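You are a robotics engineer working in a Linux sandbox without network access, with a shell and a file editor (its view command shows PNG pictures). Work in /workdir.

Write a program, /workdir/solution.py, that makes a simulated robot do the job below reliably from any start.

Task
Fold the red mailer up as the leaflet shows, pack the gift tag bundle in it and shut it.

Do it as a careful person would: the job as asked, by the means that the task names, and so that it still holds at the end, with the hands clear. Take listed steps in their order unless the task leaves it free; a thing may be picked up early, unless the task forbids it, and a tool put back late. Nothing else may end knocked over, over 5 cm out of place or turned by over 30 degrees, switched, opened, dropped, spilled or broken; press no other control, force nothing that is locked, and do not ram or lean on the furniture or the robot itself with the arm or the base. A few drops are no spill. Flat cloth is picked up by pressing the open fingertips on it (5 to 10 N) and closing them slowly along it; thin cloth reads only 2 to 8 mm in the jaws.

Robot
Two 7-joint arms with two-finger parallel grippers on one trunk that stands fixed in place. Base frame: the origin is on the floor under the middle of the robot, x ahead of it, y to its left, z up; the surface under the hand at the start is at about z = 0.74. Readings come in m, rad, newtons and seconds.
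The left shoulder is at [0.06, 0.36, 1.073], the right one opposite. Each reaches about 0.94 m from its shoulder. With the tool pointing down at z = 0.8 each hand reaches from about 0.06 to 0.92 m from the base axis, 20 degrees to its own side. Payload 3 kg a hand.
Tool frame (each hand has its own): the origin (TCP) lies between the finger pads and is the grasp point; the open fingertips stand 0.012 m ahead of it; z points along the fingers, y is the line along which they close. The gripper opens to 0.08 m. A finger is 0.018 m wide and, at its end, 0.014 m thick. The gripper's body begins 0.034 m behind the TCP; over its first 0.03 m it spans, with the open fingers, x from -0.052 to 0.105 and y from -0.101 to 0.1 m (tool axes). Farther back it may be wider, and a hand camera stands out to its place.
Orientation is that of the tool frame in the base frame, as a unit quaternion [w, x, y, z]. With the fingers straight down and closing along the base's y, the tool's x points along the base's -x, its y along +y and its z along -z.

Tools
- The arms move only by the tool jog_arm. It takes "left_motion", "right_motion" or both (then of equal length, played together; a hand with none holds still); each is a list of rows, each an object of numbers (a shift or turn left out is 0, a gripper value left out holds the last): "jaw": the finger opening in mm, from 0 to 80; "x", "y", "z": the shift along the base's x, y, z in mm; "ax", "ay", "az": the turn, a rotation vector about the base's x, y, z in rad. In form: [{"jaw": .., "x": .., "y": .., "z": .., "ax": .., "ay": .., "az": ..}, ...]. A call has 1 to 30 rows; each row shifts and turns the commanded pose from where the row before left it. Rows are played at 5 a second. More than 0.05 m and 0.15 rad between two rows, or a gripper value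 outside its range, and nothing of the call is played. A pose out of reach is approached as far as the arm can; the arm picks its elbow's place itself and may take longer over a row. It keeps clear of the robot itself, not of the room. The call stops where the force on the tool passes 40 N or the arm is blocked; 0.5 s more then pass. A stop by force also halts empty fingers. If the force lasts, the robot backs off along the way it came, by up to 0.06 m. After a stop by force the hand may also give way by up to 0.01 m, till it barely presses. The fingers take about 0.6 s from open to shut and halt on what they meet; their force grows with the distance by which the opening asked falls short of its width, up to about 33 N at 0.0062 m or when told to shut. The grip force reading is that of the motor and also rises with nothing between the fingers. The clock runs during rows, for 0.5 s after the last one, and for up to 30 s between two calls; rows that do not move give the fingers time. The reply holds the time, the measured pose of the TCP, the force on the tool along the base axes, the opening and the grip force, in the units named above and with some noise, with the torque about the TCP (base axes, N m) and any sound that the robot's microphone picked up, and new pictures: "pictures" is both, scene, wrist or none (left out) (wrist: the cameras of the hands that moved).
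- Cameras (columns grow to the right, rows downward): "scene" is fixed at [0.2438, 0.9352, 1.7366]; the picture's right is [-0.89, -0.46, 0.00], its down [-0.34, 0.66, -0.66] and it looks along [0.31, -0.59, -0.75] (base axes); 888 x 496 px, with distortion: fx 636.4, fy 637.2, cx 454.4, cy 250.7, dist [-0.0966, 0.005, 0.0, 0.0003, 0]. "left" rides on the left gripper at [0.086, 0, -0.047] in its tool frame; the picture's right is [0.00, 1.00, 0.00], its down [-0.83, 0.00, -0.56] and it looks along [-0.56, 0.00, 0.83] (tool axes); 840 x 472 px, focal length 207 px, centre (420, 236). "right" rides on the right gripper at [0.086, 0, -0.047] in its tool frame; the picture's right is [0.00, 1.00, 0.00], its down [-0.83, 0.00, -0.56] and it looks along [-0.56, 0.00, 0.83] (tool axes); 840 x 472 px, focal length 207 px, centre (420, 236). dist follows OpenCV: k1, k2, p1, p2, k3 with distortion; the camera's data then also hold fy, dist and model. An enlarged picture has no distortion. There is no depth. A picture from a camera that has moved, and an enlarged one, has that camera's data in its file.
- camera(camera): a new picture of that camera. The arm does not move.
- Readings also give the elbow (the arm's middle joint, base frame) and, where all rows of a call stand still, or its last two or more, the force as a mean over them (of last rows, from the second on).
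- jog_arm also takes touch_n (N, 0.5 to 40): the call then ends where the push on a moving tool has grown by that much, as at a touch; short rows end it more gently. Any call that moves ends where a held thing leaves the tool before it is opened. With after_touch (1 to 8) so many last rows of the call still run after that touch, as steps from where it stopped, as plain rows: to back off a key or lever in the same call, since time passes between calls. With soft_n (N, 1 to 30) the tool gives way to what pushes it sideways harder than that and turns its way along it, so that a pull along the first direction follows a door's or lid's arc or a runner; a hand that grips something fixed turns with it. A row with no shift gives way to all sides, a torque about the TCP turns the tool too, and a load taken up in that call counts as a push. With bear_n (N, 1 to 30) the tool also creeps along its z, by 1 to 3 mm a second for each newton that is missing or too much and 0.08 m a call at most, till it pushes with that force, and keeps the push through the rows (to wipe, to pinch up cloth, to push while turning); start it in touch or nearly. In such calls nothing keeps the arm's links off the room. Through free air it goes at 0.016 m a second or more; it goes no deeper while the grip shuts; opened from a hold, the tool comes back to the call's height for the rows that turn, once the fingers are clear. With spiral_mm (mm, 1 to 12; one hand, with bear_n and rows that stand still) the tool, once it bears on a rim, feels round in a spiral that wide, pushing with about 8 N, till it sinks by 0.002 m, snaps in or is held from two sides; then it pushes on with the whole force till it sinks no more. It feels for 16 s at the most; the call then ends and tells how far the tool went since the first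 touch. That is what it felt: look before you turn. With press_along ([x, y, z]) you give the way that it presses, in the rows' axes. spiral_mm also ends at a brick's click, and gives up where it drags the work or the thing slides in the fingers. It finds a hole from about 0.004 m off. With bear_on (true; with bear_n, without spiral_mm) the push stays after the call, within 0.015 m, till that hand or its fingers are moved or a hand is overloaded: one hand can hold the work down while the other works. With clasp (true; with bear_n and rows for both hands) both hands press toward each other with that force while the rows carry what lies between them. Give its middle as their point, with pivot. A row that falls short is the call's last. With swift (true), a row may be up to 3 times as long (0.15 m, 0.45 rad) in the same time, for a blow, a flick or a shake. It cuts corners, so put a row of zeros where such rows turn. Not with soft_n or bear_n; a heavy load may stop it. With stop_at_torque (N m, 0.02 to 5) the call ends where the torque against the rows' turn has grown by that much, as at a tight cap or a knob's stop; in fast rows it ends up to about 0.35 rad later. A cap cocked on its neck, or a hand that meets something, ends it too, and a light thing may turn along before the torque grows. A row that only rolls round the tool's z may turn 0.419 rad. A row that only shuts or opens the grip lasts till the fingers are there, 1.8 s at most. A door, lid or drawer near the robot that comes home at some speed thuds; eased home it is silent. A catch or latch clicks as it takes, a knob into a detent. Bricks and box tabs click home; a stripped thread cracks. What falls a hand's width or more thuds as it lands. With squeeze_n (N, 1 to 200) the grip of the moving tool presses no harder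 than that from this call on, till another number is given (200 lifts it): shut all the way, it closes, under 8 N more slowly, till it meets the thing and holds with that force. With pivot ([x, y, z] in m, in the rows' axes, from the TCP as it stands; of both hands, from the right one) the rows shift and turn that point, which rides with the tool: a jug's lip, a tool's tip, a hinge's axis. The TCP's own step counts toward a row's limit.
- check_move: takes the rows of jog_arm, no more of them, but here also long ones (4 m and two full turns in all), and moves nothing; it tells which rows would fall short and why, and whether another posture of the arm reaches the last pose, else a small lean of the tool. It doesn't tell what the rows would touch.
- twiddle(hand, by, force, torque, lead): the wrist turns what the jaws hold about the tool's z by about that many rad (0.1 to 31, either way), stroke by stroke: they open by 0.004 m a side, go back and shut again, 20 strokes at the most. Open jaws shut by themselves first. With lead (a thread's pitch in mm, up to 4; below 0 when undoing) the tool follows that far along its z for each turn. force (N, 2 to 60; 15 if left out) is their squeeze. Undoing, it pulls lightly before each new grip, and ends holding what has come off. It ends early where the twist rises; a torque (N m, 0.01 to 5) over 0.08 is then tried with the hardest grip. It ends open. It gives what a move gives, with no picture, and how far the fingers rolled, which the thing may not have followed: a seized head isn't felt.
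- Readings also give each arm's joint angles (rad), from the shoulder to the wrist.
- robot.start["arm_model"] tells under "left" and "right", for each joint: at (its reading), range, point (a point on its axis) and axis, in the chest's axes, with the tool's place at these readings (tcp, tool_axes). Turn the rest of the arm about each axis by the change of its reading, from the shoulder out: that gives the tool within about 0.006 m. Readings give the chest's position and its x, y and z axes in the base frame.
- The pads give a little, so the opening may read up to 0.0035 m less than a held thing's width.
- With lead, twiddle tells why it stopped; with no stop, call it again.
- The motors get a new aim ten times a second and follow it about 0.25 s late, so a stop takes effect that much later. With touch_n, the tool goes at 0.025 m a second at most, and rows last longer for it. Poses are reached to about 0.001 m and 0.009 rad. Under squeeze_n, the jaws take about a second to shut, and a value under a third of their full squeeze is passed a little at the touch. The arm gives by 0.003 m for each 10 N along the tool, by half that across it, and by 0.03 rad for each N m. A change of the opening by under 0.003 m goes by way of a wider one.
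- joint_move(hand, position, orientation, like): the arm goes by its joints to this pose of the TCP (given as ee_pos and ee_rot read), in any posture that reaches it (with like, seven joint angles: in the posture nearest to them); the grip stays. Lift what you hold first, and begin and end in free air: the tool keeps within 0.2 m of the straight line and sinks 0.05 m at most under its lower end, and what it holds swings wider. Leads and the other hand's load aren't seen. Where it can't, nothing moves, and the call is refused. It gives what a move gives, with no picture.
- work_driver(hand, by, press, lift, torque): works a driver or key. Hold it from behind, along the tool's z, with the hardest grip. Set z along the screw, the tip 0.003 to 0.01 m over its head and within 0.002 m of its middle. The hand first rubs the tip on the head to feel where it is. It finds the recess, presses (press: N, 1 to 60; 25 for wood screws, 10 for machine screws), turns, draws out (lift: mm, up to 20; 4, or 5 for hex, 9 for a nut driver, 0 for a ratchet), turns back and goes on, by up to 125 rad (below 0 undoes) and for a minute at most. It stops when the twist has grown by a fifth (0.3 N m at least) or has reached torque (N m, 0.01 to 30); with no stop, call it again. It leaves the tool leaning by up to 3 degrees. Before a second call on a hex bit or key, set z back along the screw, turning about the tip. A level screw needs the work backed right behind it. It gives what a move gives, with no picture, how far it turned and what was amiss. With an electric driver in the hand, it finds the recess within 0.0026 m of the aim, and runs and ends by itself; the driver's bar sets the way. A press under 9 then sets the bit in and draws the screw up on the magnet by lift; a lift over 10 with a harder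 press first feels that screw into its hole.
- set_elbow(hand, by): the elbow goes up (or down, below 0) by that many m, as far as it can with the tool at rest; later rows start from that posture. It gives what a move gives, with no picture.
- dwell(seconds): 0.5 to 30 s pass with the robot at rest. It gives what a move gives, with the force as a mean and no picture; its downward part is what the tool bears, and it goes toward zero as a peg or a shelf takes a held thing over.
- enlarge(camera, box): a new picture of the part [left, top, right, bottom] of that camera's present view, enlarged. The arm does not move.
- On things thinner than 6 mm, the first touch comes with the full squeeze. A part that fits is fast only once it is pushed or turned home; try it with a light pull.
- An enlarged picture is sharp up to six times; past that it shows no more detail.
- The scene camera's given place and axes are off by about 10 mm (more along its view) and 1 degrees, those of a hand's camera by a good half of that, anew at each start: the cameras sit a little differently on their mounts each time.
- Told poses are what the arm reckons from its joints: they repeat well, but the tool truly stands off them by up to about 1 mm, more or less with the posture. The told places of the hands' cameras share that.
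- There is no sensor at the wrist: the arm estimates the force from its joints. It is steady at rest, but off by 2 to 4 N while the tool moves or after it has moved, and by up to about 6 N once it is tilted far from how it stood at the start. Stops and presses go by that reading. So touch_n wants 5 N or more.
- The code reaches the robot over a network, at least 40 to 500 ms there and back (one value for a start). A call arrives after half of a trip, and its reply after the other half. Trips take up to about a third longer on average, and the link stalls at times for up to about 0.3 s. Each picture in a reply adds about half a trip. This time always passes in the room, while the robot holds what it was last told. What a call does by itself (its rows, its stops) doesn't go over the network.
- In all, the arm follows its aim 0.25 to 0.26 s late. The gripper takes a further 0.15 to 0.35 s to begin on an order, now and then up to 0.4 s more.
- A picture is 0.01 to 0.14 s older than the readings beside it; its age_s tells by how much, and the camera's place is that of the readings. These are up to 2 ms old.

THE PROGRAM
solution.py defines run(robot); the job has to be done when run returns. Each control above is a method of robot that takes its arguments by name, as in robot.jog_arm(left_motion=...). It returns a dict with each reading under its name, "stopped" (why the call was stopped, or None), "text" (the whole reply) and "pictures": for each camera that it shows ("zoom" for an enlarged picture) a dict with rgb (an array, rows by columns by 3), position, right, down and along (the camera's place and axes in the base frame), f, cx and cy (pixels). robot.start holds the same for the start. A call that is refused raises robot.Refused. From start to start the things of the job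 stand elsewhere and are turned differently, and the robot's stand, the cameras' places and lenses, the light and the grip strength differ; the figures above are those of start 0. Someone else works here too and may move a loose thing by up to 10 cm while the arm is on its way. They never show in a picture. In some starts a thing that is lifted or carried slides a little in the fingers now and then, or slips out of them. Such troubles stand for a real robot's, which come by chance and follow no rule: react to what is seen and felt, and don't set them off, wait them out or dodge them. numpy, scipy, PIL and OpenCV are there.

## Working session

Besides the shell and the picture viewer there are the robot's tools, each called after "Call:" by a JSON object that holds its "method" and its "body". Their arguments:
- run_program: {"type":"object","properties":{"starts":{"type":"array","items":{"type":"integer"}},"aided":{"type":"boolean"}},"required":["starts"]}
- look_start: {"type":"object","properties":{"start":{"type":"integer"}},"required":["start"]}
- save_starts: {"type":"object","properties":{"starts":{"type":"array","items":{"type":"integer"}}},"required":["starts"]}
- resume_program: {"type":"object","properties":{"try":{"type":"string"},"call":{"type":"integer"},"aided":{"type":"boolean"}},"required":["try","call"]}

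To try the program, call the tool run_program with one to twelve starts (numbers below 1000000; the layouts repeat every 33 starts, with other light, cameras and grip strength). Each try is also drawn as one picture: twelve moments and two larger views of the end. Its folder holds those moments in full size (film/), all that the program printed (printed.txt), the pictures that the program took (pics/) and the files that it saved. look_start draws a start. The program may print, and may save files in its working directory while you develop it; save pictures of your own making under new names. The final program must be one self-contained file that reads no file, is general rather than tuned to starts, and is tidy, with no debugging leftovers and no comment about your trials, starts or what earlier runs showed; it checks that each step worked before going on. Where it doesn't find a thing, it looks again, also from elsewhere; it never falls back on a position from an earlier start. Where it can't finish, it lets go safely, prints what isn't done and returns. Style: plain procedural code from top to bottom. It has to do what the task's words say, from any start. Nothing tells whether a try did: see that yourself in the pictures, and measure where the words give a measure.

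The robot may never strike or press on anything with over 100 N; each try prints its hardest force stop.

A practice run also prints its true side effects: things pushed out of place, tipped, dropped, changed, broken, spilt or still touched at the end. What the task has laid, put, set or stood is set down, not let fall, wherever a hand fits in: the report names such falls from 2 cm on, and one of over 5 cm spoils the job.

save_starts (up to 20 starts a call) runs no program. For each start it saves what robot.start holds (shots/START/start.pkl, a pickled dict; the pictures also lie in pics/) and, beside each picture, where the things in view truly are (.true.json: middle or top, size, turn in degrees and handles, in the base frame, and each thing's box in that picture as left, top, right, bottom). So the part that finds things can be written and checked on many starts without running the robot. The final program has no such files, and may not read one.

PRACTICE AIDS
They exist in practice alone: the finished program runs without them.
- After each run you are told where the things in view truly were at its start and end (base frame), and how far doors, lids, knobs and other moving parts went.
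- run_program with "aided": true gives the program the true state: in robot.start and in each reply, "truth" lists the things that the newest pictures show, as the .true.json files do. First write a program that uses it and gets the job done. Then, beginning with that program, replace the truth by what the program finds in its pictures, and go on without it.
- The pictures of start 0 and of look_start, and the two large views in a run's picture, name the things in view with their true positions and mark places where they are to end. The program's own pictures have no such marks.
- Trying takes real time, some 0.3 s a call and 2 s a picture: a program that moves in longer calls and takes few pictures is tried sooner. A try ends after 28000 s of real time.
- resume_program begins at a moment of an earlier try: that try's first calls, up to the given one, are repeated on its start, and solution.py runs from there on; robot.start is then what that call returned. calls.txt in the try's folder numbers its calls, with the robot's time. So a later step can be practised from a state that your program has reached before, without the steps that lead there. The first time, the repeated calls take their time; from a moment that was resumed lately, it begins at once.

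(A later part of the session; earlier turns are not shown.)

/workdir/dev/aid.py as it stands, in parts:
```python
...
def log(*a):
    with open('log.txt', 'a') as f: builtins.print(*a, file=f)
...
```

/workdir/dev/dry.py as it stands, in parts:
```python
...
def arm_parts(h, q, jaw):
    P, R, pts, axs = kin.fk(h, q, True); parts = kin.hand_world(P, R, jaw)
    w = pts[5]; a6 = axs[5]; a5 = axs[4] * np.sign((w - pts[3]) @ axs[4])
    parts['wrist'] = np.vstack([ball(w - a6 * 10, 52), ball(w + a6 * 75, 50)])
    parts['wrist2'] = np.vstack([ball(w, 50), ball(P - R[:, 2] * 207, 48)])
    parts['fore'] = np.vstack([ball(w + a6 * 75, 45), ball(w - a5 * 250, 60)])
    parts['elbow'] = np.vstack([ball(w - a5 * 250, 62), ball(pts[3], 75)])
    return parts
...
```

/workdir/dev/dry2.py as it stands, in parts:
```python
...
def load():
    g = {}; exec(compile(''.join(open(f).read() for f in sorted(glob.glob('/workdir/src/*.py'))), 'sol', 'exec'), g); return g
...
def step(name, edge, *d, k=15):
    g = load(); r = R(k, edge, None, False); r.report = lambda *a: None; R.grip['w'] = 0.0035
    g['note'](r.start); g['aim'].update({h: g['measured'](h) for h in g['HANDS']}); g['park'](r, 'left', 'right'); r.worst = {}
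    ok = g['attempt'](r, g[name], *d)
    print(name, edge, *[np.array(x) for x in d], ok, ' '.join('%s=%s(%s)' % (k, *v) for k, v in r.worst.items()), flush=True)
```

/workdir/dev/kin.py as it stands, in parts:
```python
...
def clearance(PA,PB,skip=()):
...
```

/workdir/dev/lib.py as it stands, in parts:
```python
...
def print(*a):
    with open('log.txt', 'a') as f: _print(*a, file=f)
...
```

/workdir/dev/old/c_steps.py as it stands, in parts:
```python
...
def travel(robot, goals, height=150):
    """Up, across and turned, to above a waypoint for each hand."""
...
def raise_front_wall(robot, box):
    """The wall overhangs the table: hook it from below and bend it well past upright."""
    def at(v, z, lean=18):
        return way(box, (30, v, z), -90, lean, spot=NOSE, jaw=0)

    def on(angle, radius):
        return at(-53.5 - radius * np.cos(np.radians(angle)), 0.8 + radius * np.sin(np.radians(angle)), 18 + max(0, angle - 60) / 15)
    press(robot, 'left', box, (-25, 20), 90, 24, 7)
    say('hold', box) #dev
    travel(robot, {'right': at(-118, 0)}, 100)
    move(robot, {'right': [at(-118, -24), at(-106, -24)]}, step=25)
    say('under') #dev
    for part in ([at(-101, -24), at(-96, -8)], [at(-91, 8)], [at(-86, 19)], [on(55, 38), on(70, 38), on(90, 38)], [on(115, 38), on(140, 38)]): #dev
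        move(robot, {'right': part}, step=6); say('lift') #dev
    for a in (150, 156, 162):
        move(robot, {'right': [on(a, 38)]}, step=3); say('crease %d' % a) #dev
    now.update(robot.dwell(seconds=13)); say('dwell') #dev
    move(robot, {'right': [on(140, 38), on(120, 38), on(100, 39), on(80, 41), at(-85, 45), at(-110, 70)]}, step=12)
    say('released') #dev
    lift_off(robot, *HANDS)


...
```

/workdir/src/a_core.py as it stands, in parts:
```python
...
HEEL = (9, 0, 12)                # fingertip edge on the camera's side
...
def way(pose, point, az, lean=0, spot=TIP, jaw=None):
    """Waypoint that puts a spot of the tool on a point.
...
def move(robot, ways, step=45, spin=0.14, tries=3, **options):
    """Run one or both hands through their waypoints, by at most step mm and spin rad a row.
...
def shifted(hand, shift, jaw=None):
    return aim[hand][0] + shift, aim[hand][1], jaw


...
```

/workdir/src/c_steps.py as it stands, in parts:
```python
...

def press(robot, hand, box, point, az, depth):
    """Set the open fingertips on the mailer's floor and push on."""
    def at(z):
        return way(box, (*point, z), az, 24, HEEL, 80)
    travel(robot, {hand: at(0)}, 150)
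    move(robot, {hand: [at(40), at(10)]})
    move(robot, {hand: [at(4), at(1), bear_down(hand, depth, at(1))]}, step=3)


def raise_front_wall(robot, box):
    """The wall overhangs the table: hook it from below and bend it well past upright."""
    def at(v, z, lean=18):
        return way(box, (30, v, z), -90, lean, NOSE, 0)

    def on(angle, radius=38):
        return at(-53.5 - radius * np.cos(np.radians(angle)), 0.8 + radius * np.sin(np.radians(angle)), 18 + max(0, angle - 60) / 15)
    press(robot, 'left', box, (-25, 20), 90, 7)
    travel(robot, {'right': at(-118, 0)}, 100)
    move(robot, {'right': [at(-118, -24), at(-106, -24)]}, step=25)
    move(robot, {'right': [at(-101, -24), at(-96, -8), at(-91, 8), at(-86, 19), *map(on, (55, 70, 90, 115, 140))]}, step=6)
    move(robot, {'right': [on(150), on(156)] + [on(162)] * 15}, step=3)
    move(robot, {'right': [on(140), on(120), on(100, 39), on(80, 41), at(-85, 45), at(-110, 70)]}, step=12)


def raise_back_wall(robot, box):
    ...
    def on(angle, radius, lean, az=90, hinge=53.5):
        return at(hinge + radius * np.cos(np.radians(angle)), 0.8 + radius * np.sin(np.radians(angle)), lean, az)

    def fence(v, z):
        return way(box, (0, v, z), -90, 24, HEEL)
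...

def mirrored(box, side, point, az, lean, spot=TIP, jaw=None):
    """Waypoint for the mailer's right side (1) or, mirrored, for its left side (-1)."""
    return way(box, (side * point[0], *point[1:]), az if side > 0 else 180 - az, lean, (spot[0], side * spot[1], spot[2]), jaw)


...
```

```bash
cd /workdir; grep -B2 -A3 -m1 "would meet" runs/055_start32/log.txt | cut -c1-220; echo; grep -A22 "seen #85" runs/055_start11/log.txt | grep -v '^\*' | cut -c1-170 | head -14; echo; grep -A9 "seen #290" runs/055_start18/log.txt | cut -c1-220;  grep -A22 "seen #261" runs/055_start18/log.txt | sed -E 's/(lfe|liwa|lowa|lwat|rbe|rfe|riwa|rowa|rwat|lbe)=[0-9]+ //g' | cut -c1-170 | head -14
```

```text
  roll_side_wall:7 #189 t=502 L[-197.3 -4.9 18.2] f[2 1 1] w0.0 R[53.7 -54.4 27.0] f[-0 -1 8] w1.9 | bwa=88 fwa=90 lbe=75 lfe=83 lowa=17 rbe=77 rfe=80 rlwi=-1 [-5 -0 1] y-1 t0
  roll_side_wall:8 #190 t=510 L[-89.0 -0.9 65.3] f[-1 -2 0] R[54.4 -54.4 26.0] f[2 -1 6] w1.9 | bwa=80 fwa=90 lbe=94 lfe=90 liwa=11 lowa=90 lwat=63 rbe=77 rfe=79 [-5 -0 1] y-1 t0
*  > left hand out of reach, approached as far as the arm can: row 26 (row 26: the arm would meet the other arm; short by 0.004 m and 0
  roll_side_wall:8 #191 t=511 L[-86.8 -0.4 52.0] f[-0 -2 3] R[54.3 -54.6 26.0] f[3 -2 7] w1.9 | bwa=81 fwa=90 lbe=95 lfe=90 liwa=34 lowa=90 lwat=74 rbe=77 rfe=79 [-5 -0 1] y-1 t0
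  roll_side_wall:11 #192 t=513 L[-80.8 -0.3 49.3] f[0 -1 2] R[54.3 -54.4 26.0] f[2 -1 6] w1.9 | bwa=82 fwa=90 l=-2 lbe=92 lfe=89 liwa=32 lowa=89 lwat=79 rbe=77 rfe=79 [-5 -0 1] y-1 t0
  back_out:6 #193 t=515 L[-80.8 -0.4 49.2] f[-0 -1 2] R[54.3 -54.5 26.0] f[2 -1 6] w1.9 | bwa=83 fwa=90 l=-2 lbe=91 lfe=90 liwa=26 lowa=90 lwat=74 rbe=77 rfe=79 [-5 -0 1] y-1 t0

  press:5 #87 t=178 R[-0.3 -8.9 14.4] f[-1 -0 -1] | fwa=90 lbe=1 lfe=-36 rfe=-35 [1 -2 1] y-0 t0
  press:6 #88 t=180 R[0.3 -9.2 5.2] f[-2 1 17] | fwa=90 lbe=1 lfe=-36 rfe=-35 [1 -1 1] y-0 t0
  raise_back_wall:12 #90 t=185 L[-41.3 264.7 -14.9] f[4 -1 2] w0.0 R[0.3 -9.2 5.2] f[-2 1 16] | fwa=90 lbe=1 lfe=-36 rfe=-35 [1 -2 1] y-0 t0
  raise_back_wall:13 #91 t=188 L[-42.1 250.3 18.6] f[5 -1 1] w0.0 R[0.3 -9.3 5.2] f[-2 1 16] | bwa=5 fwa=90 l=5 lbe=1 lfe=-36 rfe=-35 [1 -2 1] y-0 t0
  raise_back_wall:14 #92 t=194 L[-44.3 84.8 102.3] f[4 -0 0] w0.0 R[0.3 -9.3 5.2] f[-3 -0 17] | bwa=74 fwa=90 l=8 lbe=1 lfe=-36 rfe=-35 tf=1 [1 -2 1] y-0 t0
  raise_back_wall:14 #93 t=199 L[-42.4 37.5 33.0] f[4 6 3] w0.0 R[0.4 -9.4 5.3] f[-2 1 17] | bwa=122 fwa=90 l=-15 lbe=1 lfe=-36 rfe=-35 [1 -2 1] y-0 t0
  raise_back_wall:17 #94 t=201 L[-42.1 35.5 32.9] f[4 0 2] w0.0 R[0.2 -37.1 47.9] f[-3 0 -3] | bwa=119 fwa=90 l=-4 lbe=1 lfe=-36 rfe=-35 [2 -6 1] y1 t0
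  raise_back_wall:18 #95 t=203 L[-42.1 24.6 24.5] f[4 -2 1] w0.0 R[0.1 -37.6 47.7] f[-2 -0 -1] | bwa=64 fwa=90 lbe=1 lfe=-36 rfe=-35 [25 -83 1] y21 t0
  raise_back_wall:19 #96 t=205 L[-42.3 24.6 24.8] f[4 -2 1] w0.0 R[0.3 -75.1 11.0] f[-3 -2 3] | bwa=63 fwa=109 lbe=1 lfe=-36 [30 -82 1] y22 t0
  raise_back_wall:20 #97 t=212 L[-42.4 15.9 12.2] f[3 -1 0] w0.0 R[-0.2 -74.9 10.9] f[-2 -0 2] | bwa=67 fwa=110 lbe=1 lfe=-36 rfe=-35 [30 -83 1] y22 t0
  raise_back_wall:21 #98 t=216 L[-41.9 146.7 53.7] f[5 -1 -0] w0.0 R[-0.5 -74.8 10.8] f[-1 0 0] | bwa=60 fwa=110 lbe=1 lfe=-36 rfe=-35 [30 -83 1] y22 t0
  raise_back_wall:23 #99 t=216 L[-41.7 146.2 53.6] f[4 -2 -1] w0.0 R[-0.7 -103.3 15.7] f[-1 0 -1] | bwa=54 fwa=90 l=-1 lbe=1 lfe=-36 rfe=-35 [34 -83 1] y11 t0
  pinch_front_wall:4 #108 t=241 R[-45.6 -54.9 22.4] f[-2 -0 -1] | bwa=54 fwa=90 l=-1 lbe=1 lfe=-36 rfe=-35 [-1 -1 1] y-1 t0
  pinch_front_wall:5 #109 t=242 R[-45.7 -55.0 22.4] f[-2 0 -1] w1.5 | bwa=54 fwa=89 l=-1 lbe=1 lfe=-36 rfe=-35 [-1 -1 1] y-1 t0

* seen #290 t=658 [661.1 13.1 -0.1] sh0.85 err[-0.1 0.9 0.1] back=84 lid=0 flap=258 | fwa=90 lbe=89 lfe=90 liwa=92 llwi=93 lowa=89 lwat=88 tf=1
  shut_lid:14 #292 t=664 L[0.1 82.3 81.5] f[1 -0 1] R[0.4 -63.0 36.9] f[1 0 -1] | bwa=84 fwa=90 lfe=90 liwa=92 llwi=93 lwat=88 rfe=90 riwa=92 rlwi=79 rowa=90 rwat=88 tf=1 [-0 1 1] y0 t0
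  shut_lid:16 #293 t=668 L[1.6 35.9 76.7] f[-3 10 14] R[0.5 -64.9 37.3] f[0 -1 0] | bwa=92 fwa=92 l=31 lbe=90 lfe=90 liwa=92 llwi=93 lwat=88 rbe=90 rfe=90 rlwi=79 rwat=97 tf=1 [1 -5 1] y0 t0
  shut_lid:17 #294 t=669 L[1.3 33.1 73.2] f[-1 3 6] R[-0.2 -143.4 75.8] f[1 0 -2] | bwa=92 fwa=92 l=31 lbe=90 liwa=92 llwi=93 lwat=88 rbe=90 riwa=83 rlwi=79 rowa=90 rwat=97 tf=1 [1 -11 1] y1 t0
  shut_lid:18 #295 t=671 L[2.7 28.6 60.7] f[-1 7 15] R[-0.1 -143.1 76.5] f[1 2 -2] | bwa=92 fwa=92 l=31 lbe=90 liwa=92 llwi=93 lwat=88 rbe=90 riwa=83 rlwi=78 rowa=90 rwat=97 [1 -24 1] y0 t0
  shut_lid:19 #296 t=672 L[2.7 28.4 60.5] f[-1 6 15] R[0.5 -85.9 54.1] f[1 1 -0] | bwa=92 fwa=92 l=31 lbe=90 lfe=90 llwi=93 lwat=88 rbe=90 rfe=90 riwa=83 rlwi=78 rwat=97 [1 -24 1] y0 t0
  shut_lid:20 #297 t=674 L[0.1 45.2 56.3] f[1 1 0] R[0.7 -86.0 53.7] f[1 2 0] | bwa=92 fwa=92 l=14 lfe=90 liwa=92 llwi=93 lowa=90 lwat=88 rbe=90 rfe=90 riwa=83 rlwi=78 rwat=97 [-0 -35 1] y3 t0
  shut_lid:21 #298 t=676 L[-1.4 45.1 49.4] f[-0 1 1] R[0.6 -86.0 53.8] f[0 3 -2] | bwa=92 fwa=92 l=14 lbe=90 lfe=90 liwa=92 lowa=90 lwat=88 rbe=90 rfe=90 riwa=83 rlwi=78 rwat=97 [-0 -35 1] y3 t0
  shut_lid:22 #299 t=678 L[-1.5 45.1 49.1] f[0 0 0] R[2.4 -85.5 52.4] f[1 1 3] | bwa=92 fwa=92 l=14 lbe=90 lfe=90 liwa=92 lowa=90 lwat=88 rbe=90 rfe=90 riwa=83 rowa=90 rwat=97 [-0 -35 1] y3 t0
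* STOPPED stopped in row 8 (right hand): the force on the tool passed its limit at 43 N (the reading [0.46 0.73 -0.10 1.78 1.18 0.73 -2.13] [0.06 0.74 0.34 1.83 0.58 0.54 -1.76]
* seen #261 t=589 [651.3 18.6 -89.3] sh0.94 err[-1.4 -2.3 -0.7] back=89 lid=-3 flap=2 | rlwi=96 rwat=88
  pinch_front_wall:4 #263 t=596 R[45.2 -53.7 21.3] f[-2 1 -2] | bwa=86 fwa=91 rlwi=88 [-1 -2 1] y-1 t0
  pinch_front_wall:5 #264 t=598 R[45.4 -53.3 22.3] f[-1 -1 -2] w1.8 | bwa=86 fwa=90 rlwi=88 [-1 -0 1] y-1 t0
  fold_wing:11 #266 t=603 L[-110.9 128.1 102.1] f[-2 1 0] R[45.1 -53.4 22.3] f[-2 1 -1] w1.8 | bwa=86 fwa=90 rlwi=88 [-2 -0 1] y-1 t0
  fold_wing:12 #267 t=607 L[-58.0 78.4 101.2] f[-0 1 -1] R[45.2 -53.4 22.4] f[-1 1 -2] w1.8 | bwa=86 fwa=91 l=-5 llwi=134 tf=1 [-1 1 2] y-1 t0
  fold_wing:14 #268 t=609 L[-55.4 66.0 101.6] f[0 -1 1] R[45.1 -53.0 22.4] f[-1 2 -2] w1.6 | bwa=84 fwa=90 l=-13 llwi=123 tf=1 [-1 1 1] y-1 t0
  fold_wing:14 #269 t=610 L[-55.8 60.6 101.3] f[-1 1 1] R[45.5 -53.4 22.3] f[-2 3 -1] w1.8 | fwa=90 l=-6 llwi=138 tf=1 [-1 1 1] y-1 t0
  fold_wing:14 #270 t=612 L[-56.0 57.6 102.1] f[-2 1 -0] R[45.3 -53.4 22.3] f[-1 1 -2] w1.8 | fwa=90 l=2 llwi=155 tf=1 [-1 -0 1] y-1 t0
  fold_wing:14 #271 t=614 L[-56.2 56.4 101.8] f[-3 3 2] w4.8 R[45.7 -53.7 22.3] f[1 -2 -2] w1.8 | fwa=90 l=6 llwi=172 tf=1 [-1 -0 1] y0 t0
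  fold_wing:15 #272 t=615 L[-56.2 56.2 101.9] f[-3 3 2] w4.8 R[45.7 -53.7 22.3] f[1 -2 -2] w1.8 | fwa=90 l=6 llwi=172 tf=1 [-1 -0 1] y0 t0
  fold_wing:17 #273 t=617 L[-60.7 55.5 101.5] f[0 1 -0] R[45.2 -53.4 22.3] f[-1 1 -0] w1.8 | fwa=90 llwi=98 tf=1 [-2 -0 1] y-1 t0
  fold_wing:18 #274 t=619 L[-165.7 40.7 101.9] f[0 -1 -1] R[45.3 -53.4 22.3] f[-1 1 -0] w1.8 | bwa=84 fwa=90 llwi=97 rlwi=79 [-1 -0 1] y-1 t0
  release_front_wall:2 #275 t=622 L[-165.5 40.8 101.8] f[0 -1 -1] R[45.2 -53.2 16.3] f[-2 0 -0] | bwa=84 fwa=90 llwi=97 rlwi=79 [-2 -0 1] y-1 t0
* seen #280 t=633 [654.6 19.3 -89.6] sh0.87 err[-1.7 -3.5 -0.4] back=85 lid=-1 flap=259 | llwi=97 rlwi=79 rwat=88
```

```bash
cd /workdir; for s in 2 8 32 18 30 4 11; do echo == $s; grep -E '^  raise_back_wall:(14|17|18|19|20) ' runs/055_start$s/log.txt | sed -E 's/ t=[0-9]+//; s/(tf|rlwi|llwi|[lr][fb]e)=-?[0-9]+ ?//g; s/raise_back_wall//; s/ w0.0//; s/ #[0-9]+//' | grep -v "bwa=7[0-9] .* l=[0-9]" | head -$([ $s = 11 ] && echo 15 || echo 4) | cut -c1-150; done
```

```text
== 2
  :14 L[-41.0 37.7 33.0] f[1 9 7] R[0.8 -8.9 5.7] f[-0 1 22] | bwa=122 fwa=90 l=-15 [1 -0 1] y0 t0
  :17 L[-41.0 35.1 32.5] f[1 3 5] R[0.7 -36.2 46.7] f[0 1 1] | bwa=120 fwa=90 l=-6 [1 -5 1] y0 t0
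  :18 L[-40.6 24.9 26.4] f[0 5 8] R[0.5 -36.4 46.8] f[0 2 -1] | bwa=134 fwa=89 l=-29 [1 -7 1] y1 t0
  :19 L[-40.9 24.9 24.4] f[0 3 4] R[0.7 -74.0 9.5] f[1 1 1] | bwa=136 fwa=89 l=-10 [1 -7 1] y1 t0
== 8
  :14 L[-42.0 39.4 33.8] f[3 4 6] R[2.0 -8.7 5.4] f[1 2 16] | bwa=122 fwa=90 l=-14 [2 0 1] y-0 t0
  :17 L[-42.2 37.1 33.7] f[2 -0 4] R[1.7 -36.5 47.8] f[-1 -0 1] | bwa=122 fwa=90 l=-6 [2 -2 1] y1 t0
  :18 L[-41.9 26.6 27.8] f[2 3 6] R[1.6 -36.5 47.4] f[-1 -1 -0] | bwa=135 fwa=90 l=-28 [2 -4 1] y1 t0
  :19 L[-41.8 26.4 25.7] f[2 -1 2] R[1.3 -73.9 9.6] f[-1 -1 0] | bwa=137 fwa=90 l=-10 [2 -4 1] y1 t0
== 32
  :14 L[-42.3 38.6 31.7] f[-3 5 5] R[0.4 -8.7 5.6] f[-0 1 19] | bwa=124 fwa=89 l=-19 [1 1 1] y-0 t0
  :17 L[-41.8 35.4 31.3] f[-3 -1 5] R[0.4 -35.6 47.4] f[-1 0 -0] | bwa=123 fwa=89 l=-10 [2 -3 1] y1 t0
  :18 L[-41.8 25.6 24.9] f[-4 1 8] R[0.4 -36.0 47.3] f[-1 -2 -0] | bwa=134 fwa=89 l=-30 [2 -8 1] y2 t0
  :19 L[-42.2 24.7 23.2] f[-2 -2 3] R[-0.0 -73.9 9.1] f[-1 -1 0] | bwa=136 fwa=89 l=-12 [2 -8 1] y2 t0
== 18
  :14 L[-40.9 36.9 33.5] f[-1 7 4] R[-0.0 -10.9 5.4] f[4 2 17] | bwa=124 fwa=90 l=-16 [-2 1 1] y0 t0
  :17 L[-41.0 34.6 33.1] f[-1 2 4] R[0.6 -36.8 47.8] f[2 1 -2] | bwa=124 fwa=89 l=-10 [-1 -3 1] y0 t0
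  :18 L[-40.0 24.2 27.0] f[1 4 5] R[0.5 -36.7 47.7] f[-0 1 -2] | bwa=137 fwa=89 l=-32 [-1 -5 1] y1 t0
  :19 L[-40.9 23.5 25.8] f[0 0 3] R[0.5 -74.6 10.1] f[1 -2 -0] | bwa=138 fwa=89 l=-12 [-1 -6 1] y1 t0
== 30
  :14 L[-41.0 37.0 32.3] f[-3 7 5] R[0.6 -8.1 5.4] f[2 -0 19] | bwa=124 fwa=89 l=-21 [0 0 1] y1 t0
  :17 L[-41.0 34.9 32.4] f[-1 1 2] R[0.1 -35.7 47.3] f[1 -2 -1] | bwa=124 fwa=89 l=-10 [-0 -3 1] y1 t0
  :18 L[-40.4 24.2 26.0] f[1 1 6] R[0.3 -36.3 46.6] f[1 -2 -2] | bwa=138 fwa=89 l=-34 [1 -5 1] y2 t0
  :19 L[-40.8 23.5 24.6] f[-3 -1 3] R[0.1 -74.7 8.3] f[1 -1 1] | bwa=140 fwa=89 l=-13 [1 -5 1] y2 t0
== 4
  :14 L[-42.1 37.0 33.0] f[2 7 5] R[-0.0 -9.5 5.4] f[0 1 18] | bwa=123 fwa=90 l=-18 [0 -1 1] y0 t0
  :17 L[-42.2 35.0 32.3] f[2 2 3] R[0.4 -35.4 48.8] f[-0 -2 -2] | bwa=123 fwa=90 l=-10 [0 -3 1] y0 t0
  :18 L[-41.8 23.7 26.3] f[0 3 7] R[-0.1 -36.0 47.7] f[-1 -1 -2] | bwa=137 fwa=90 l=-33 [1 -7 1] y1 t0
  :19 L[-42.2 23.8 24.3] f[1 1 2] R[-0.4 -74.1 9.7] f[-2 -0 -0] | bwa=139 fwa=90 l=-12 [1 -7 1] y1 t0
== 11
  :14 L[-42.4 37.5 33.0] f[4 6 3] R[0.4 -9.4 5.3] f[-2 1 17] | bwa=122 fwa=90 l=-15 [1 -2 1] y-0 t0
  :17 L[-42.1 35.5 32.9] f[4 0 2] R[0.2 -37.1 47.9] f[-3 0 -3] | bwa=119 fwa=90 l=-4 [2 -6 1] y1 t0
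  :18 L[-42.1 24.6 24.5] f[4 -2 1] R[0.1 -37.6 47.7] f[-2 -0 -1] | bwa=64 fwa=90 [25 -83 1] y21 t0
  :19 L[-42.3 24.6 24.8] f[4 -2 1] R[0.3 -75.1 11.0] f[-3 -2 3] | bwa=63 fwa=109 [30 -82 1] y22 t0
  :20 L[-42.4 15.9 12.2] f[3 -1 0] R[-0.2 -74.9 10.9] f[-2 -0 2] | bwa=67 fwa=110 [30 -83 1] y22 t0
  :14 L[-43.3 38.4 32.1] f[3 7 5] R[0.7 -7.9 5.4] f[-3 -1 19] | bwa=122 fwa=90 l=-17 [0 -2 1] y-1 t0
  :17 L[-43.3 35.4 31.6] f[3 -1 4] R[0.3 -35.5 47.2] f[-1 0 -1] | bwa=120 fwa=90 l=-7 [-0 -5 1] y0 t0
  :18 L[-42.6 24.5 24.4] f[3 -3 0] R[0.3 -35.7 47.1] f[-1 0 -1] | bwa=70 fwa=90 l=-2 [14 -77 1] y12 t0
  :19 L[-42.7 24.5 24.6] f[3 -3 1] R[0.4 -73.3 10.7] f[-3 -0 4] | bwa=69 fwa=110 l=-2 [18 -78 1] y13 t0
  :20 L[-41.5 15.8 12.6] f[4 -3 0] R[0.5 -73.4 10.6] f[-2 -0 3] | bwa=81 fwa=111 l=-13 [17 -79 1] y13 t0
  :14 L[-43.6 84.2 103.5] f[3 -1 2] R[2.0 -8.6 5.4] f[-1 2 18] | bwa=81 fwa=90 [-0 -2 1] y-0 t0
  :14 L[-42.2 37.2 33.5] f[4 5 3] R[1.9 -8.7 5.4] f[-2 3 18] | bwa=122 fwa=90 l=-16 [-0 -2 1] y-0 t0
  :17 L[-42.1 35.3 32.9] f[4 0 4] R[1.6 -36.8 47.1] f[-1 -0 -2] | bwa=121 fwa=90 l=-7 [-0 -4 1] y-0 t0
  :18 L[-41.9 23.2 25.9] f[3 -0 2] R[1.6 -36.8 47.1] f[-2 0 -1] | bwa=73 fwa=90 l=-3 [15 -73 1] y15 t0
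  :19 L[-42.0 23.7 26.0] f[4 -1 1] R[2.1 -74.1 11.8] f[-4 -1 4] | bwa=70 fwa=103 l=-3 [19 -76 1] y16 t0
```

```bash
cd /workdir; python - <<'E'
import json,glob,re
for k in range(33):
    out={}
    for f in glob.glob('shots/%d/pics/*.true.json'%k):
        j=json.load(open(f)); L=j if isinstance(j,list) else j.get('things',j)
        for t in L:
            n=t['name']
            if 'mailer' in n or 'bundle' in n: continue
            c=t.get('centre') or t.get('middle') or t.get('top')
            out.setdefault(n,[round(x*1000) for x in c[:2]])
    print(k, {n[:14]:v for n,v in out.items() if n in('ribbed rest','lamp post','leaflet','reindeer foreleg') or 'leaf' in n or 'mat' in n})
E
```

```text
0 {}
1 {}
2 {}
3 {}
4 {}
5 {'reindeer forel': [652, -497]}
6 {}
7 {}
8 {'reindeer forel': [702, -711], 'ribbed rest': [702, -625]}
9 {}
10 {}
11 {}
12 {}
13 {}
14 {}
15 {}
16 {}
17 {}
18 {}
19 {}
20 {'reindeer forel': [602, -647]}
21 {}
22 {}
23 {}
24 {}
25 {}
26 {}
27 {}
28 {}
29 {}
30 {}
31 {}
32 {}
```

```bash
cd /workdir; cat > dev/edges.py <<'E'
import pickle, numpy as np, cv2
L=pickle.load(open('dev/layouts.pkl','rb')); tiles=[]; out={}
for k in range(33):
    p=pickle.load(open('shots/%d/start.pkl'%k,'rb'))['pictures']['scene']
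    X,Y=np.meshgrid(np.arange(200,900,2.),np.arange(-500,600,2.),indexing='ij')
    P=np.stack([X,Y,np.full_like(X,740)],-1)-np.array(p['position'])*1000
    l=P@np.column_stack([p['right'],p['down'],p['along']]); xy=l[...,:2]/l[...,2:]; r2=(xy**2).sum(-1,keepdims=True)
    d=p.get('dist',[0,0]); xy=xy*(1+d[0]*r2+d[1]*r2*r2); px=(xy*p['f']+[p['cx'],p['cy']]).astype(np.float32)
    im=cv2.remap(p['rgb'],px[...,0],px[...,1],cv2.INTER_LINEAR)
    g=np.log(im.astype(float).sum(-1)+10); rise=np.median((np.roll(g,-2,0)-np.roll(g,2,0))[:,:],1); rise[:20]=0; rise[220:]=0
    e=200+2*rise.argmax(); out[k]=e
    print(k,e,round(rise.max(),2),'box-E',round(L[k][0][0]-e),end=' | ')
E
python dev/edges.py
```

```text
Traceback (most recent call last):
  File "/workdir/dev/edges.py", line 12, in <module>
    print(k,e,round(rise.max(),2),'box-E',round(L[k][0][0]-e),end=' | ')
                                                ~~~~^^^
KeyError: 0
```

```bash
cd /workdir; sed -i "s/L\[k\]\[0\]\[0\]/list(L[k].values())[0][0]/" dev/edges.py; python dev/edges.py
```

```text
0 472 1.08 box-E 181 | 1 416 1.29 box-E 163 | 2 628 0.03 box-E -99 | 3 452 0.01 box-E 138 | 4 200 0.0 box-E 404 | 5 458 1.14 box-E 202 | 6 462 0.87 box-E 188 | 7 510 0.52 box-E 84 | 8 498 0.84 box-E 122 | 9 396 0.24 box-E 187 | 10 452 1.17 box-E 215 | 11 386 0.02 box-E 139 | 12 470 0.14 box-E 117 | 13 352 0.96 box-E 202 | 14 398 1.17 box-E 136 | 15 376 1.2 box-E 219 | 16 502 0.65 box-E 96 | 17 460 1.05 box-E 194 | 18 490 0.16 box-E 180 | 19 510 0.03 box-E 84 | 20 396 1.17 box-E 222 | 21 456 1.24 box-E 233 | 22 416 0.04 box-E 170 | 23 494 0.08 box-E 150 | 24 460 1.22 box-E 215 | 25 302 0.03 box-E 250 | 26 344 1.05 box-E 242 | 27 452 0.42 box-E 171 | 28 466 1.08 box-E 155 | 29 444 1.05 box-E 166 | 30 404 1.26 box-E 229 | 31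 380 1.34 box-E 158 | 32 330 2.63 box-E 377 | 
```

```bash
cd /workdir; cat >> dev/edges.py <<'E'
    im=im[:200,100:500].copy()
    for x in (297,347,397,447): cv2.line(im,(0,(x-200)//2),(25,(x-200)//2),(0,255,0),1); cv2.line(im,(190,(x-200)//2),(215,(x-200)//2),(0,255,0),1)
    cv2.putText(im,str(k),(330,25),0,0.8,(255,255,0),2); tiles.append(im)
sel=[2,4,11,13,14,15,22,25,26,31,9,19]
cv2.imwrite('/tmp/m.png',np.vstack([np.hstack([tiles[k] for k in sel[i:i+3]]) for i in range(0,12,3)])[...,::-1])
E
python dev/edges.py >/dev/null
```

```text
(no output)
```

View /tmp/m.png

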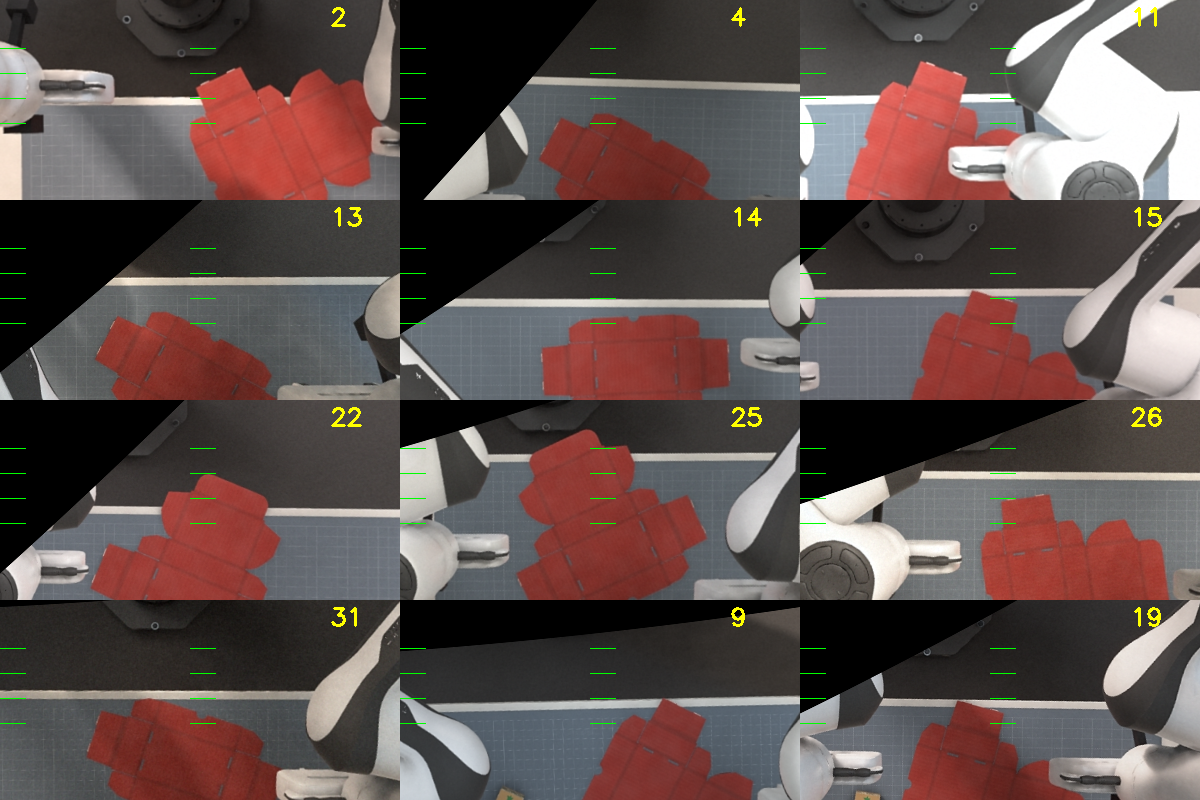

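```bash
cd /workdir; python - <<'E'
p='src/c_steps.py'; s=open(p).read()
s=s.replace('''def press(robot, hand, box, point, az, depth):
    """Set the open fingertips on the mailer's floor and push on."""
    def at(z):
        return way(box, (*point, z), az, 24, HEEL, 80)''','''def press(robot, hand, box, point, az, lean, depth):
    """Set the open fingertips on the mailer's floor and push on."""
    def at(z):
        return way(box, (*point, z), az, lean, HEEL, 80)''')
s=s.replace("press(robot, 'left', box, (-25, 20), 90, 7)","press(robot, 'left', box, (-25, 20), 90, 24, 7)")
old=s[s.index("    def fence(v, z):"):s.index("def mirrored(")]
new='''    def fence(v, z, lean=24):
        return way(box, (0, v, z), -90, lean, HEEL)
    press(robot, 'right', box, (0, -19), -90, 29, 10)
    travel(robot, {'left': at(272, 0, 45)}, 100)
    move(robot, {'left': [at(272, 20, 45), at(272, -8, 45), at(258, -8, 45)]}, step=25)
    move(robot, {'left': [at(250, -8, 45), at(246, 4, 45), at(244, 25, 45)]}, step=4)
    move(robot, {'left': [*(on(angle, 191 - angle / 12, 45) for angle in range(15, 66, 10)), on(75, 185, 48, 100), on(80, 184, 50, 110),
                          on(78, 115, 50, 110), at(84, 100, 32), at(88, 46, 32),
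                          on(65, 47, 39), on(80, 47, 38), on(100, 46, 37), on(122, 45, 36), on(138, 44, 33)]}, step=12)
    move(robot, {'right': [shifted('right', [0, 0, 5]), fence(-25, 15, 29), fence(-46, 44, 26), fence(-52, 60), fence(-102, 60)]}, step=12)
    move(robot, {'right': [fence(-102, 8), fence(-82, 6)]}, step=20)
    move(robot, {'left': [on(150, 44, 26, hinge=51)] + [on(158, 44, 26, hinge=51)] * 20}, step=3)
    move(robot, {'left': [on(140, 44, 30, hinge=51), on(120, 45, 33, hinge=51), on(100, 45, 36, hinge=51), on(80, 46, 38, hinge=51),
                          at(95, 48, 38), at(140, 60, 38)]}, step=12)
    move(robot, {'right': [fence(-110, 12)]})


'''
s=s.replace(old,new)
open(p,'w').write(s)
E
cat > /tmp/t.py <<'E'
import sys; sys.path.insert(0,'/workdir/dev'); import dry2
for e,box in [(347,(447,206,25)),(347,(447,100,25)),(347,(447,20,25)),(347,(460,100,35)),(347,(475,100,45)),(347,(490,150,60)),(397,(497,175,25)),(397,(497,100,25))]:
    dry2.step('raise_back_wall',e,box)
E
time python /tmp/t.py
```

```text
raise_back_wall 347 [447 206  25] True arms=10(wrist/wrist) table=1(r cam/table) joint=-0.09(l j4) reach=0()
raise_back_wall 347 [447 100  25] True arms=0(wrist/wrist) table=1(r cam/table) joint=-0.07(l j4) reach=0()
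raise_back_wall 347 [447  20  25] True arms=1(wrist/wrist) table=1(r cam/table) joint=-0.2(l j5) reach=0()
raise_back_wall 347 [460 100  35] True arms=0(wrist/wrist) table=1(l body/stand) joint=-0.26(l j5) reach=0()
raise_back_wall 347 [475 100  45] True arms=15(block/block) table=0(l cam/stand) joint=-0.52(l j6) reach=0()
raise_back_wall 347 [490 150  60] True arms=15(block/block) table=0(l cam/stand) joint=-0.52(l j6) reach=0()
raise_back_wall 397 [497 175  25] True arms=10(wrist/wrist) table=1(r cam/table) joint=0.08(l j4) reach=0()
raise_back_wall 397 [497 100  25] True arms=5(wrist/wrist) table=1(r cam/table) joint=0.08(l j4) reach=0()
real	0m20.634s
user	0m20.486s
sys	0m0.279s
```

```bash
cd /workdir; cat > /tmp/t.py <<'E'
import sys; sys.path.insert(0,'/workdir/dev'); import dry2, dry, kin, numpy as np
g=dry2.load()
def path(box, azs, leans):
    def at(v,z,lean,az=90): return g['way'](box,(-42,v,z),az-10*np.clip((v-100)/130,0,1),lean,g['NOSE'],0)
    def on(a,r,lean,az=90,h=53.5): return at(h+r*np.cos(np.radians(a)),0.8+r*np.sin(np.radians(a)),lean,az)
    W=[at(272,100,45),at(272,-8,45),at(244,25,45)]+[on(a,191-a/12,45) for a in range(15,66,10)]+[on(75,185,leans[0],azs[0]),on(80,184,leans[1],azs[1]),on(78,115,leans[1],azs[1]),at(84,100,32),at(88,46,32),on(138,44,33)]
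    q=np.array([0.1,0.2,0,2.2,0.5,0.9,1.]); out=[]
    r=g['way'](box,(0,-19,0),-90,29,g['HEEL'],80); qr=kin.ik('right',r[0],r[1])[0]; A=dry.arm_parts('right',qr,80)
    for w in W:
        q,e,m=kin.ik('left',w[0],w[1],q); j=np.argmin(np.minimum(q-kin.LO,kin.HI-q))
        out.append('%d:%.2f/%d'%(j+1,m,min(99,kin.clearance(dry.arm_parts('left',q,0),A)[0])))
    print(box,azs,leans,' '.join(out[1:]))
print(kin.LO,kin.HI)
for box in [(447,206,25),(447,270,25),(457,206,25),(447,206,20),(497,175,25)]:
    for azs,leans in [((100,110),(48,50)),((90,90),(48,50)),((80,80),(45,45))]:
        path(box,azs,leans)
E
python /tmp/t.py
```

```text
[-3. -2. -3.  0. -3. -1. -4.] [3. 2. 3. 3. 3. 3. 2.]
(447, 206, 25) (100, 110) (48, 50) 4:0.27/99 4:0.20/99 4:0.15/99 4:0.10/99 4:0.05/99 4:0.01/99 4:-0.02/99 4:-0.04/99 4:-0.09/93 4:-0.07/76 4:0.02/80 4:0.10/79 4:0.20/74 4:0.35/8
(447, 206, 25) (90, 90) (48, 50) 4:0.27/99 4:0.20/99 4:0.15/99 4:0.10/99 4:0.05/99 4:0.01/99 4:-0.02/99 4:-0.04/99 4:-0.03/96 4:-0.02/81 4:0.08/78 4:0.10/79 4:0.20/74 4:0.35/8
(447, 206, 25) (80, 80) (45, 45) 4:0.27/99 4:0.20/99 4:0.15/99 4:0.10/99 4:0.05/99 4:0.01/99 4:-0.02/99 4:-0.04/99 4:0.03/93 4:0.04/78 4:0.12/75 4:0.10/79 4:0.20/74 4:0.35/8
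(447, 270, 25) (100, 110) (48, 50) 4:0.38/99 4:0.30/99 4:0.26/99 4:0.21/99 4:0.16/99 4:0.11/99 4:0.07/99 4:0.04/99 4:-0.05/99 4:-0.10/85 4:0.00/80 4:0.08/79 4:0.18/81 4:0.30/17
(447, 270, 25) (90, 90) (48, 50) 4:0.38/99 4:0.30/99 4:0.26/99 4:0.21/99 4:0.16/99 4:0.11/99 4:0.07/99 4:0.04/99 4:0.02/99 4:0.02/89 4:0.10/78 4:0.08/79 4:0.18/81 4:0.30/17
(447, 270, 25) (80, 80) (45, 45) 4:0.38/99 4:0.30/99 4:0.26/99 4:0.21/99 4:0.16/99 4:0.11/99 4:0.07/99 4:0.04/99 4:0.09/99 4:0.09/91 4:0.14/75 4:0.08/79 4:0.18/81 4:0.30/17
(457, 206, 25) (100, 110) (48, 50) 4:0.29/99 4:0.22/99 4:0.17/99 4:0.12/99 4:0.07/99 4:0.03/99 4:0.00/99 4:-0.01/99 4:-0.05/94 4:-0.04/77 4:0.05/80 4:0.13/79 4:0.23/74 4:0.37/9
(457, 206, 25) (90, 90) (48, 50) 4:0.29/99 4:0.22/99 4:0.17/99 4:0.12/99 4:0.07/99 4:0.03/99 4:0.00/99 4:-0.01/99 4:-0.00/96 4:0.02/82 4:0.11/78 4:0.13/79 4:0.23/74 4:0.37/9
(457, 206, 25) (80, 80) (45, 45) 4:0.29/99 4:0.22/99 4:0.17/99 4:0.12/99 4:0.07/99 4:0.03/99 4:0.00/99 4:-0.01/99 4:0.06/94 4:0.07/79 4:0.15/75 4:0.13/79 4:0.23/74 4:0.37/9
(447, 206, 20) (100, 110) (48, 50) 4:0.35/99 4:0.27/99 4:0.23/99 4:0.18/99 4:0.13/99 4:0.09/99 4:0.05/99 4:0.03/99 4:-0.04/95 4:-0.06/78 4:0.04/80 4:0.12/79 4:0.22/75 4:0.35/9
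(447, 206, 20) (90, 90) (48, 50) 4:0.35/99 4:0.27/99 4:0.23/99 4:0.18/99 4:0.13/99 4:0.09/99 4:0.05/99 4:0.03/99 4:0.02/97 4:0.03/82 4:0.11/78 4:0.12/79 4:0.22/75 4:0.35/9
(447, 206, 20) (80, 80) (45, 45) 4:0.35/99 4:0.27/99 4:0.23/99 4:0.18/99 4:0.13/99 4:0.09/99 4:0.05/99 4:0.03/99 4:0.09/96 4:0.10/80 4:0.16/75 4:0.12/79 4:0.22/75 4:0.35/9
(497, 175, 25) (100, 110) (48, 50) 4:0.33/99 4:0.27/99 4:0.23/99 4:0.18/99 4:0.14/99 4:0.11/99 4:0.10/99 4:0.10/99 4:0.09/92 4:0.12/75 4:0.19/80 4:0.26/79 4:0.35/74 4:0.50/9
(497, 175, 25) (90, 90) (48, 50) 4:0.33/99 4:0.27/99 4:0.23/99 4:0.18/99 4:0.14/99 4:0.11/99 4:0.10/99 4:0.10/99 4:0.12/95 4:0.15/81 4:0.23/78 4:0.26/79 4:0.35/74 4:0.50/9
(497, 175, 25) (80, 80) (45, 45) 4:0.33/99 4:0.27/99 4:0.23/99 4:0.18/99 4:0.14/99 4:0.11/99 4:0.10/99 4:0.10/99 4:0.18/92 4:0.20/76 4:0.27/75 4:0.26/79 4:0.35/74 4:0.50/9
```

```bash
cd /workdir; cp src/c_steps.py /tmp/c_keep.py; cat > /tmp/t.py <<'E'
import sys; sys.path.insert(0,'/workdir/dev'); import dry2
for e,box in [(347,(447,260,22)),(347,(447,300,22)),(397,(497,230,25)),(447,(547,143,25)),(497,(597,112,25)),(547,(647,80,25))]:
    dry2.step('raise_back_wall',e,box)
E
python /tmp/t.py; sed -i 's/on(75, 185, 48, 100), on(80, 184, 50, 110),/on(75, 185, 48), on(80, 184, 50),/; s/on(78, 115, 50, 110)/on(78, 115, 50)/' src/c_steps.py; python /tmp/t.py; cp /tmp/c_keep.py src/c_steps.py; grep -n "110" dev/old/*.py | grep -i "184\|185" | head -5
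```

```text
raise_back_wall 347 [447 260  22] True arms=15(block/block) table=1(r cam/table) joint=-0.08(l j4) reach=0()
raise_back_wall 347 [447 300  22] True arms=15(block/block) table=1(r cam/table) joint=-0.05(l j4) reach=0()
raise_back_wall 397 [497 230  25] True arms=15(block/block) table=1(r cam/table) joint=0.07(l j4) reach=0()
raise_back_wall 447 [547 143  25] True arms=15(block/block) table=1(r cam/table) joint=0.23(l j4) reach=0()
raise_back_wall 497 [597 112  25] True arms=15(block/block) table=1(r cam/table) joint=0.31(l j4) reach=0()
raise_back_wall 547 [647  80  25] True arms=15(block/block) table=1(r cam/table) joint=0.37(l j4) reach=0()
raise_back_wall 347 [447 260  22] True arms=15(block/block) table=1(r cam/table) joint=0.05(l j4) reach=0()
raise_back_wall 347 [447 300  22] True arms=15(block/block) table=1(r cam/table) joint=0.1(l j4) reach=0()
raise_back_wall 397 [497 230  25] True arms=15(block/block) table=1(r cam/table) joint=0.11(l j4) reach=0()
raise_back_wall 447 [547 143  25] True arms=15(block/block) table=1(r cam/table) joint=0.23(l j4) reach=0()
raise_back_wall 497 [597 112  25] True arms=15(block/block) table=1(r cam/table) joint=0.31(l j4) reach=0()
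raise_back_wall 547 [647  80  25] True arms=15(block/block) table=1(r cam/table) joint=0.37(l j4) reach=0()
dev/old/c_steps.py:157:    need(move(robot, {'left': [*(on(a, 191 - a / 12, 45) for a in (15, 25, 35, 45, 55, 65)), on(75, 185, 48, 100), on(80, 184, 50, 110),
```

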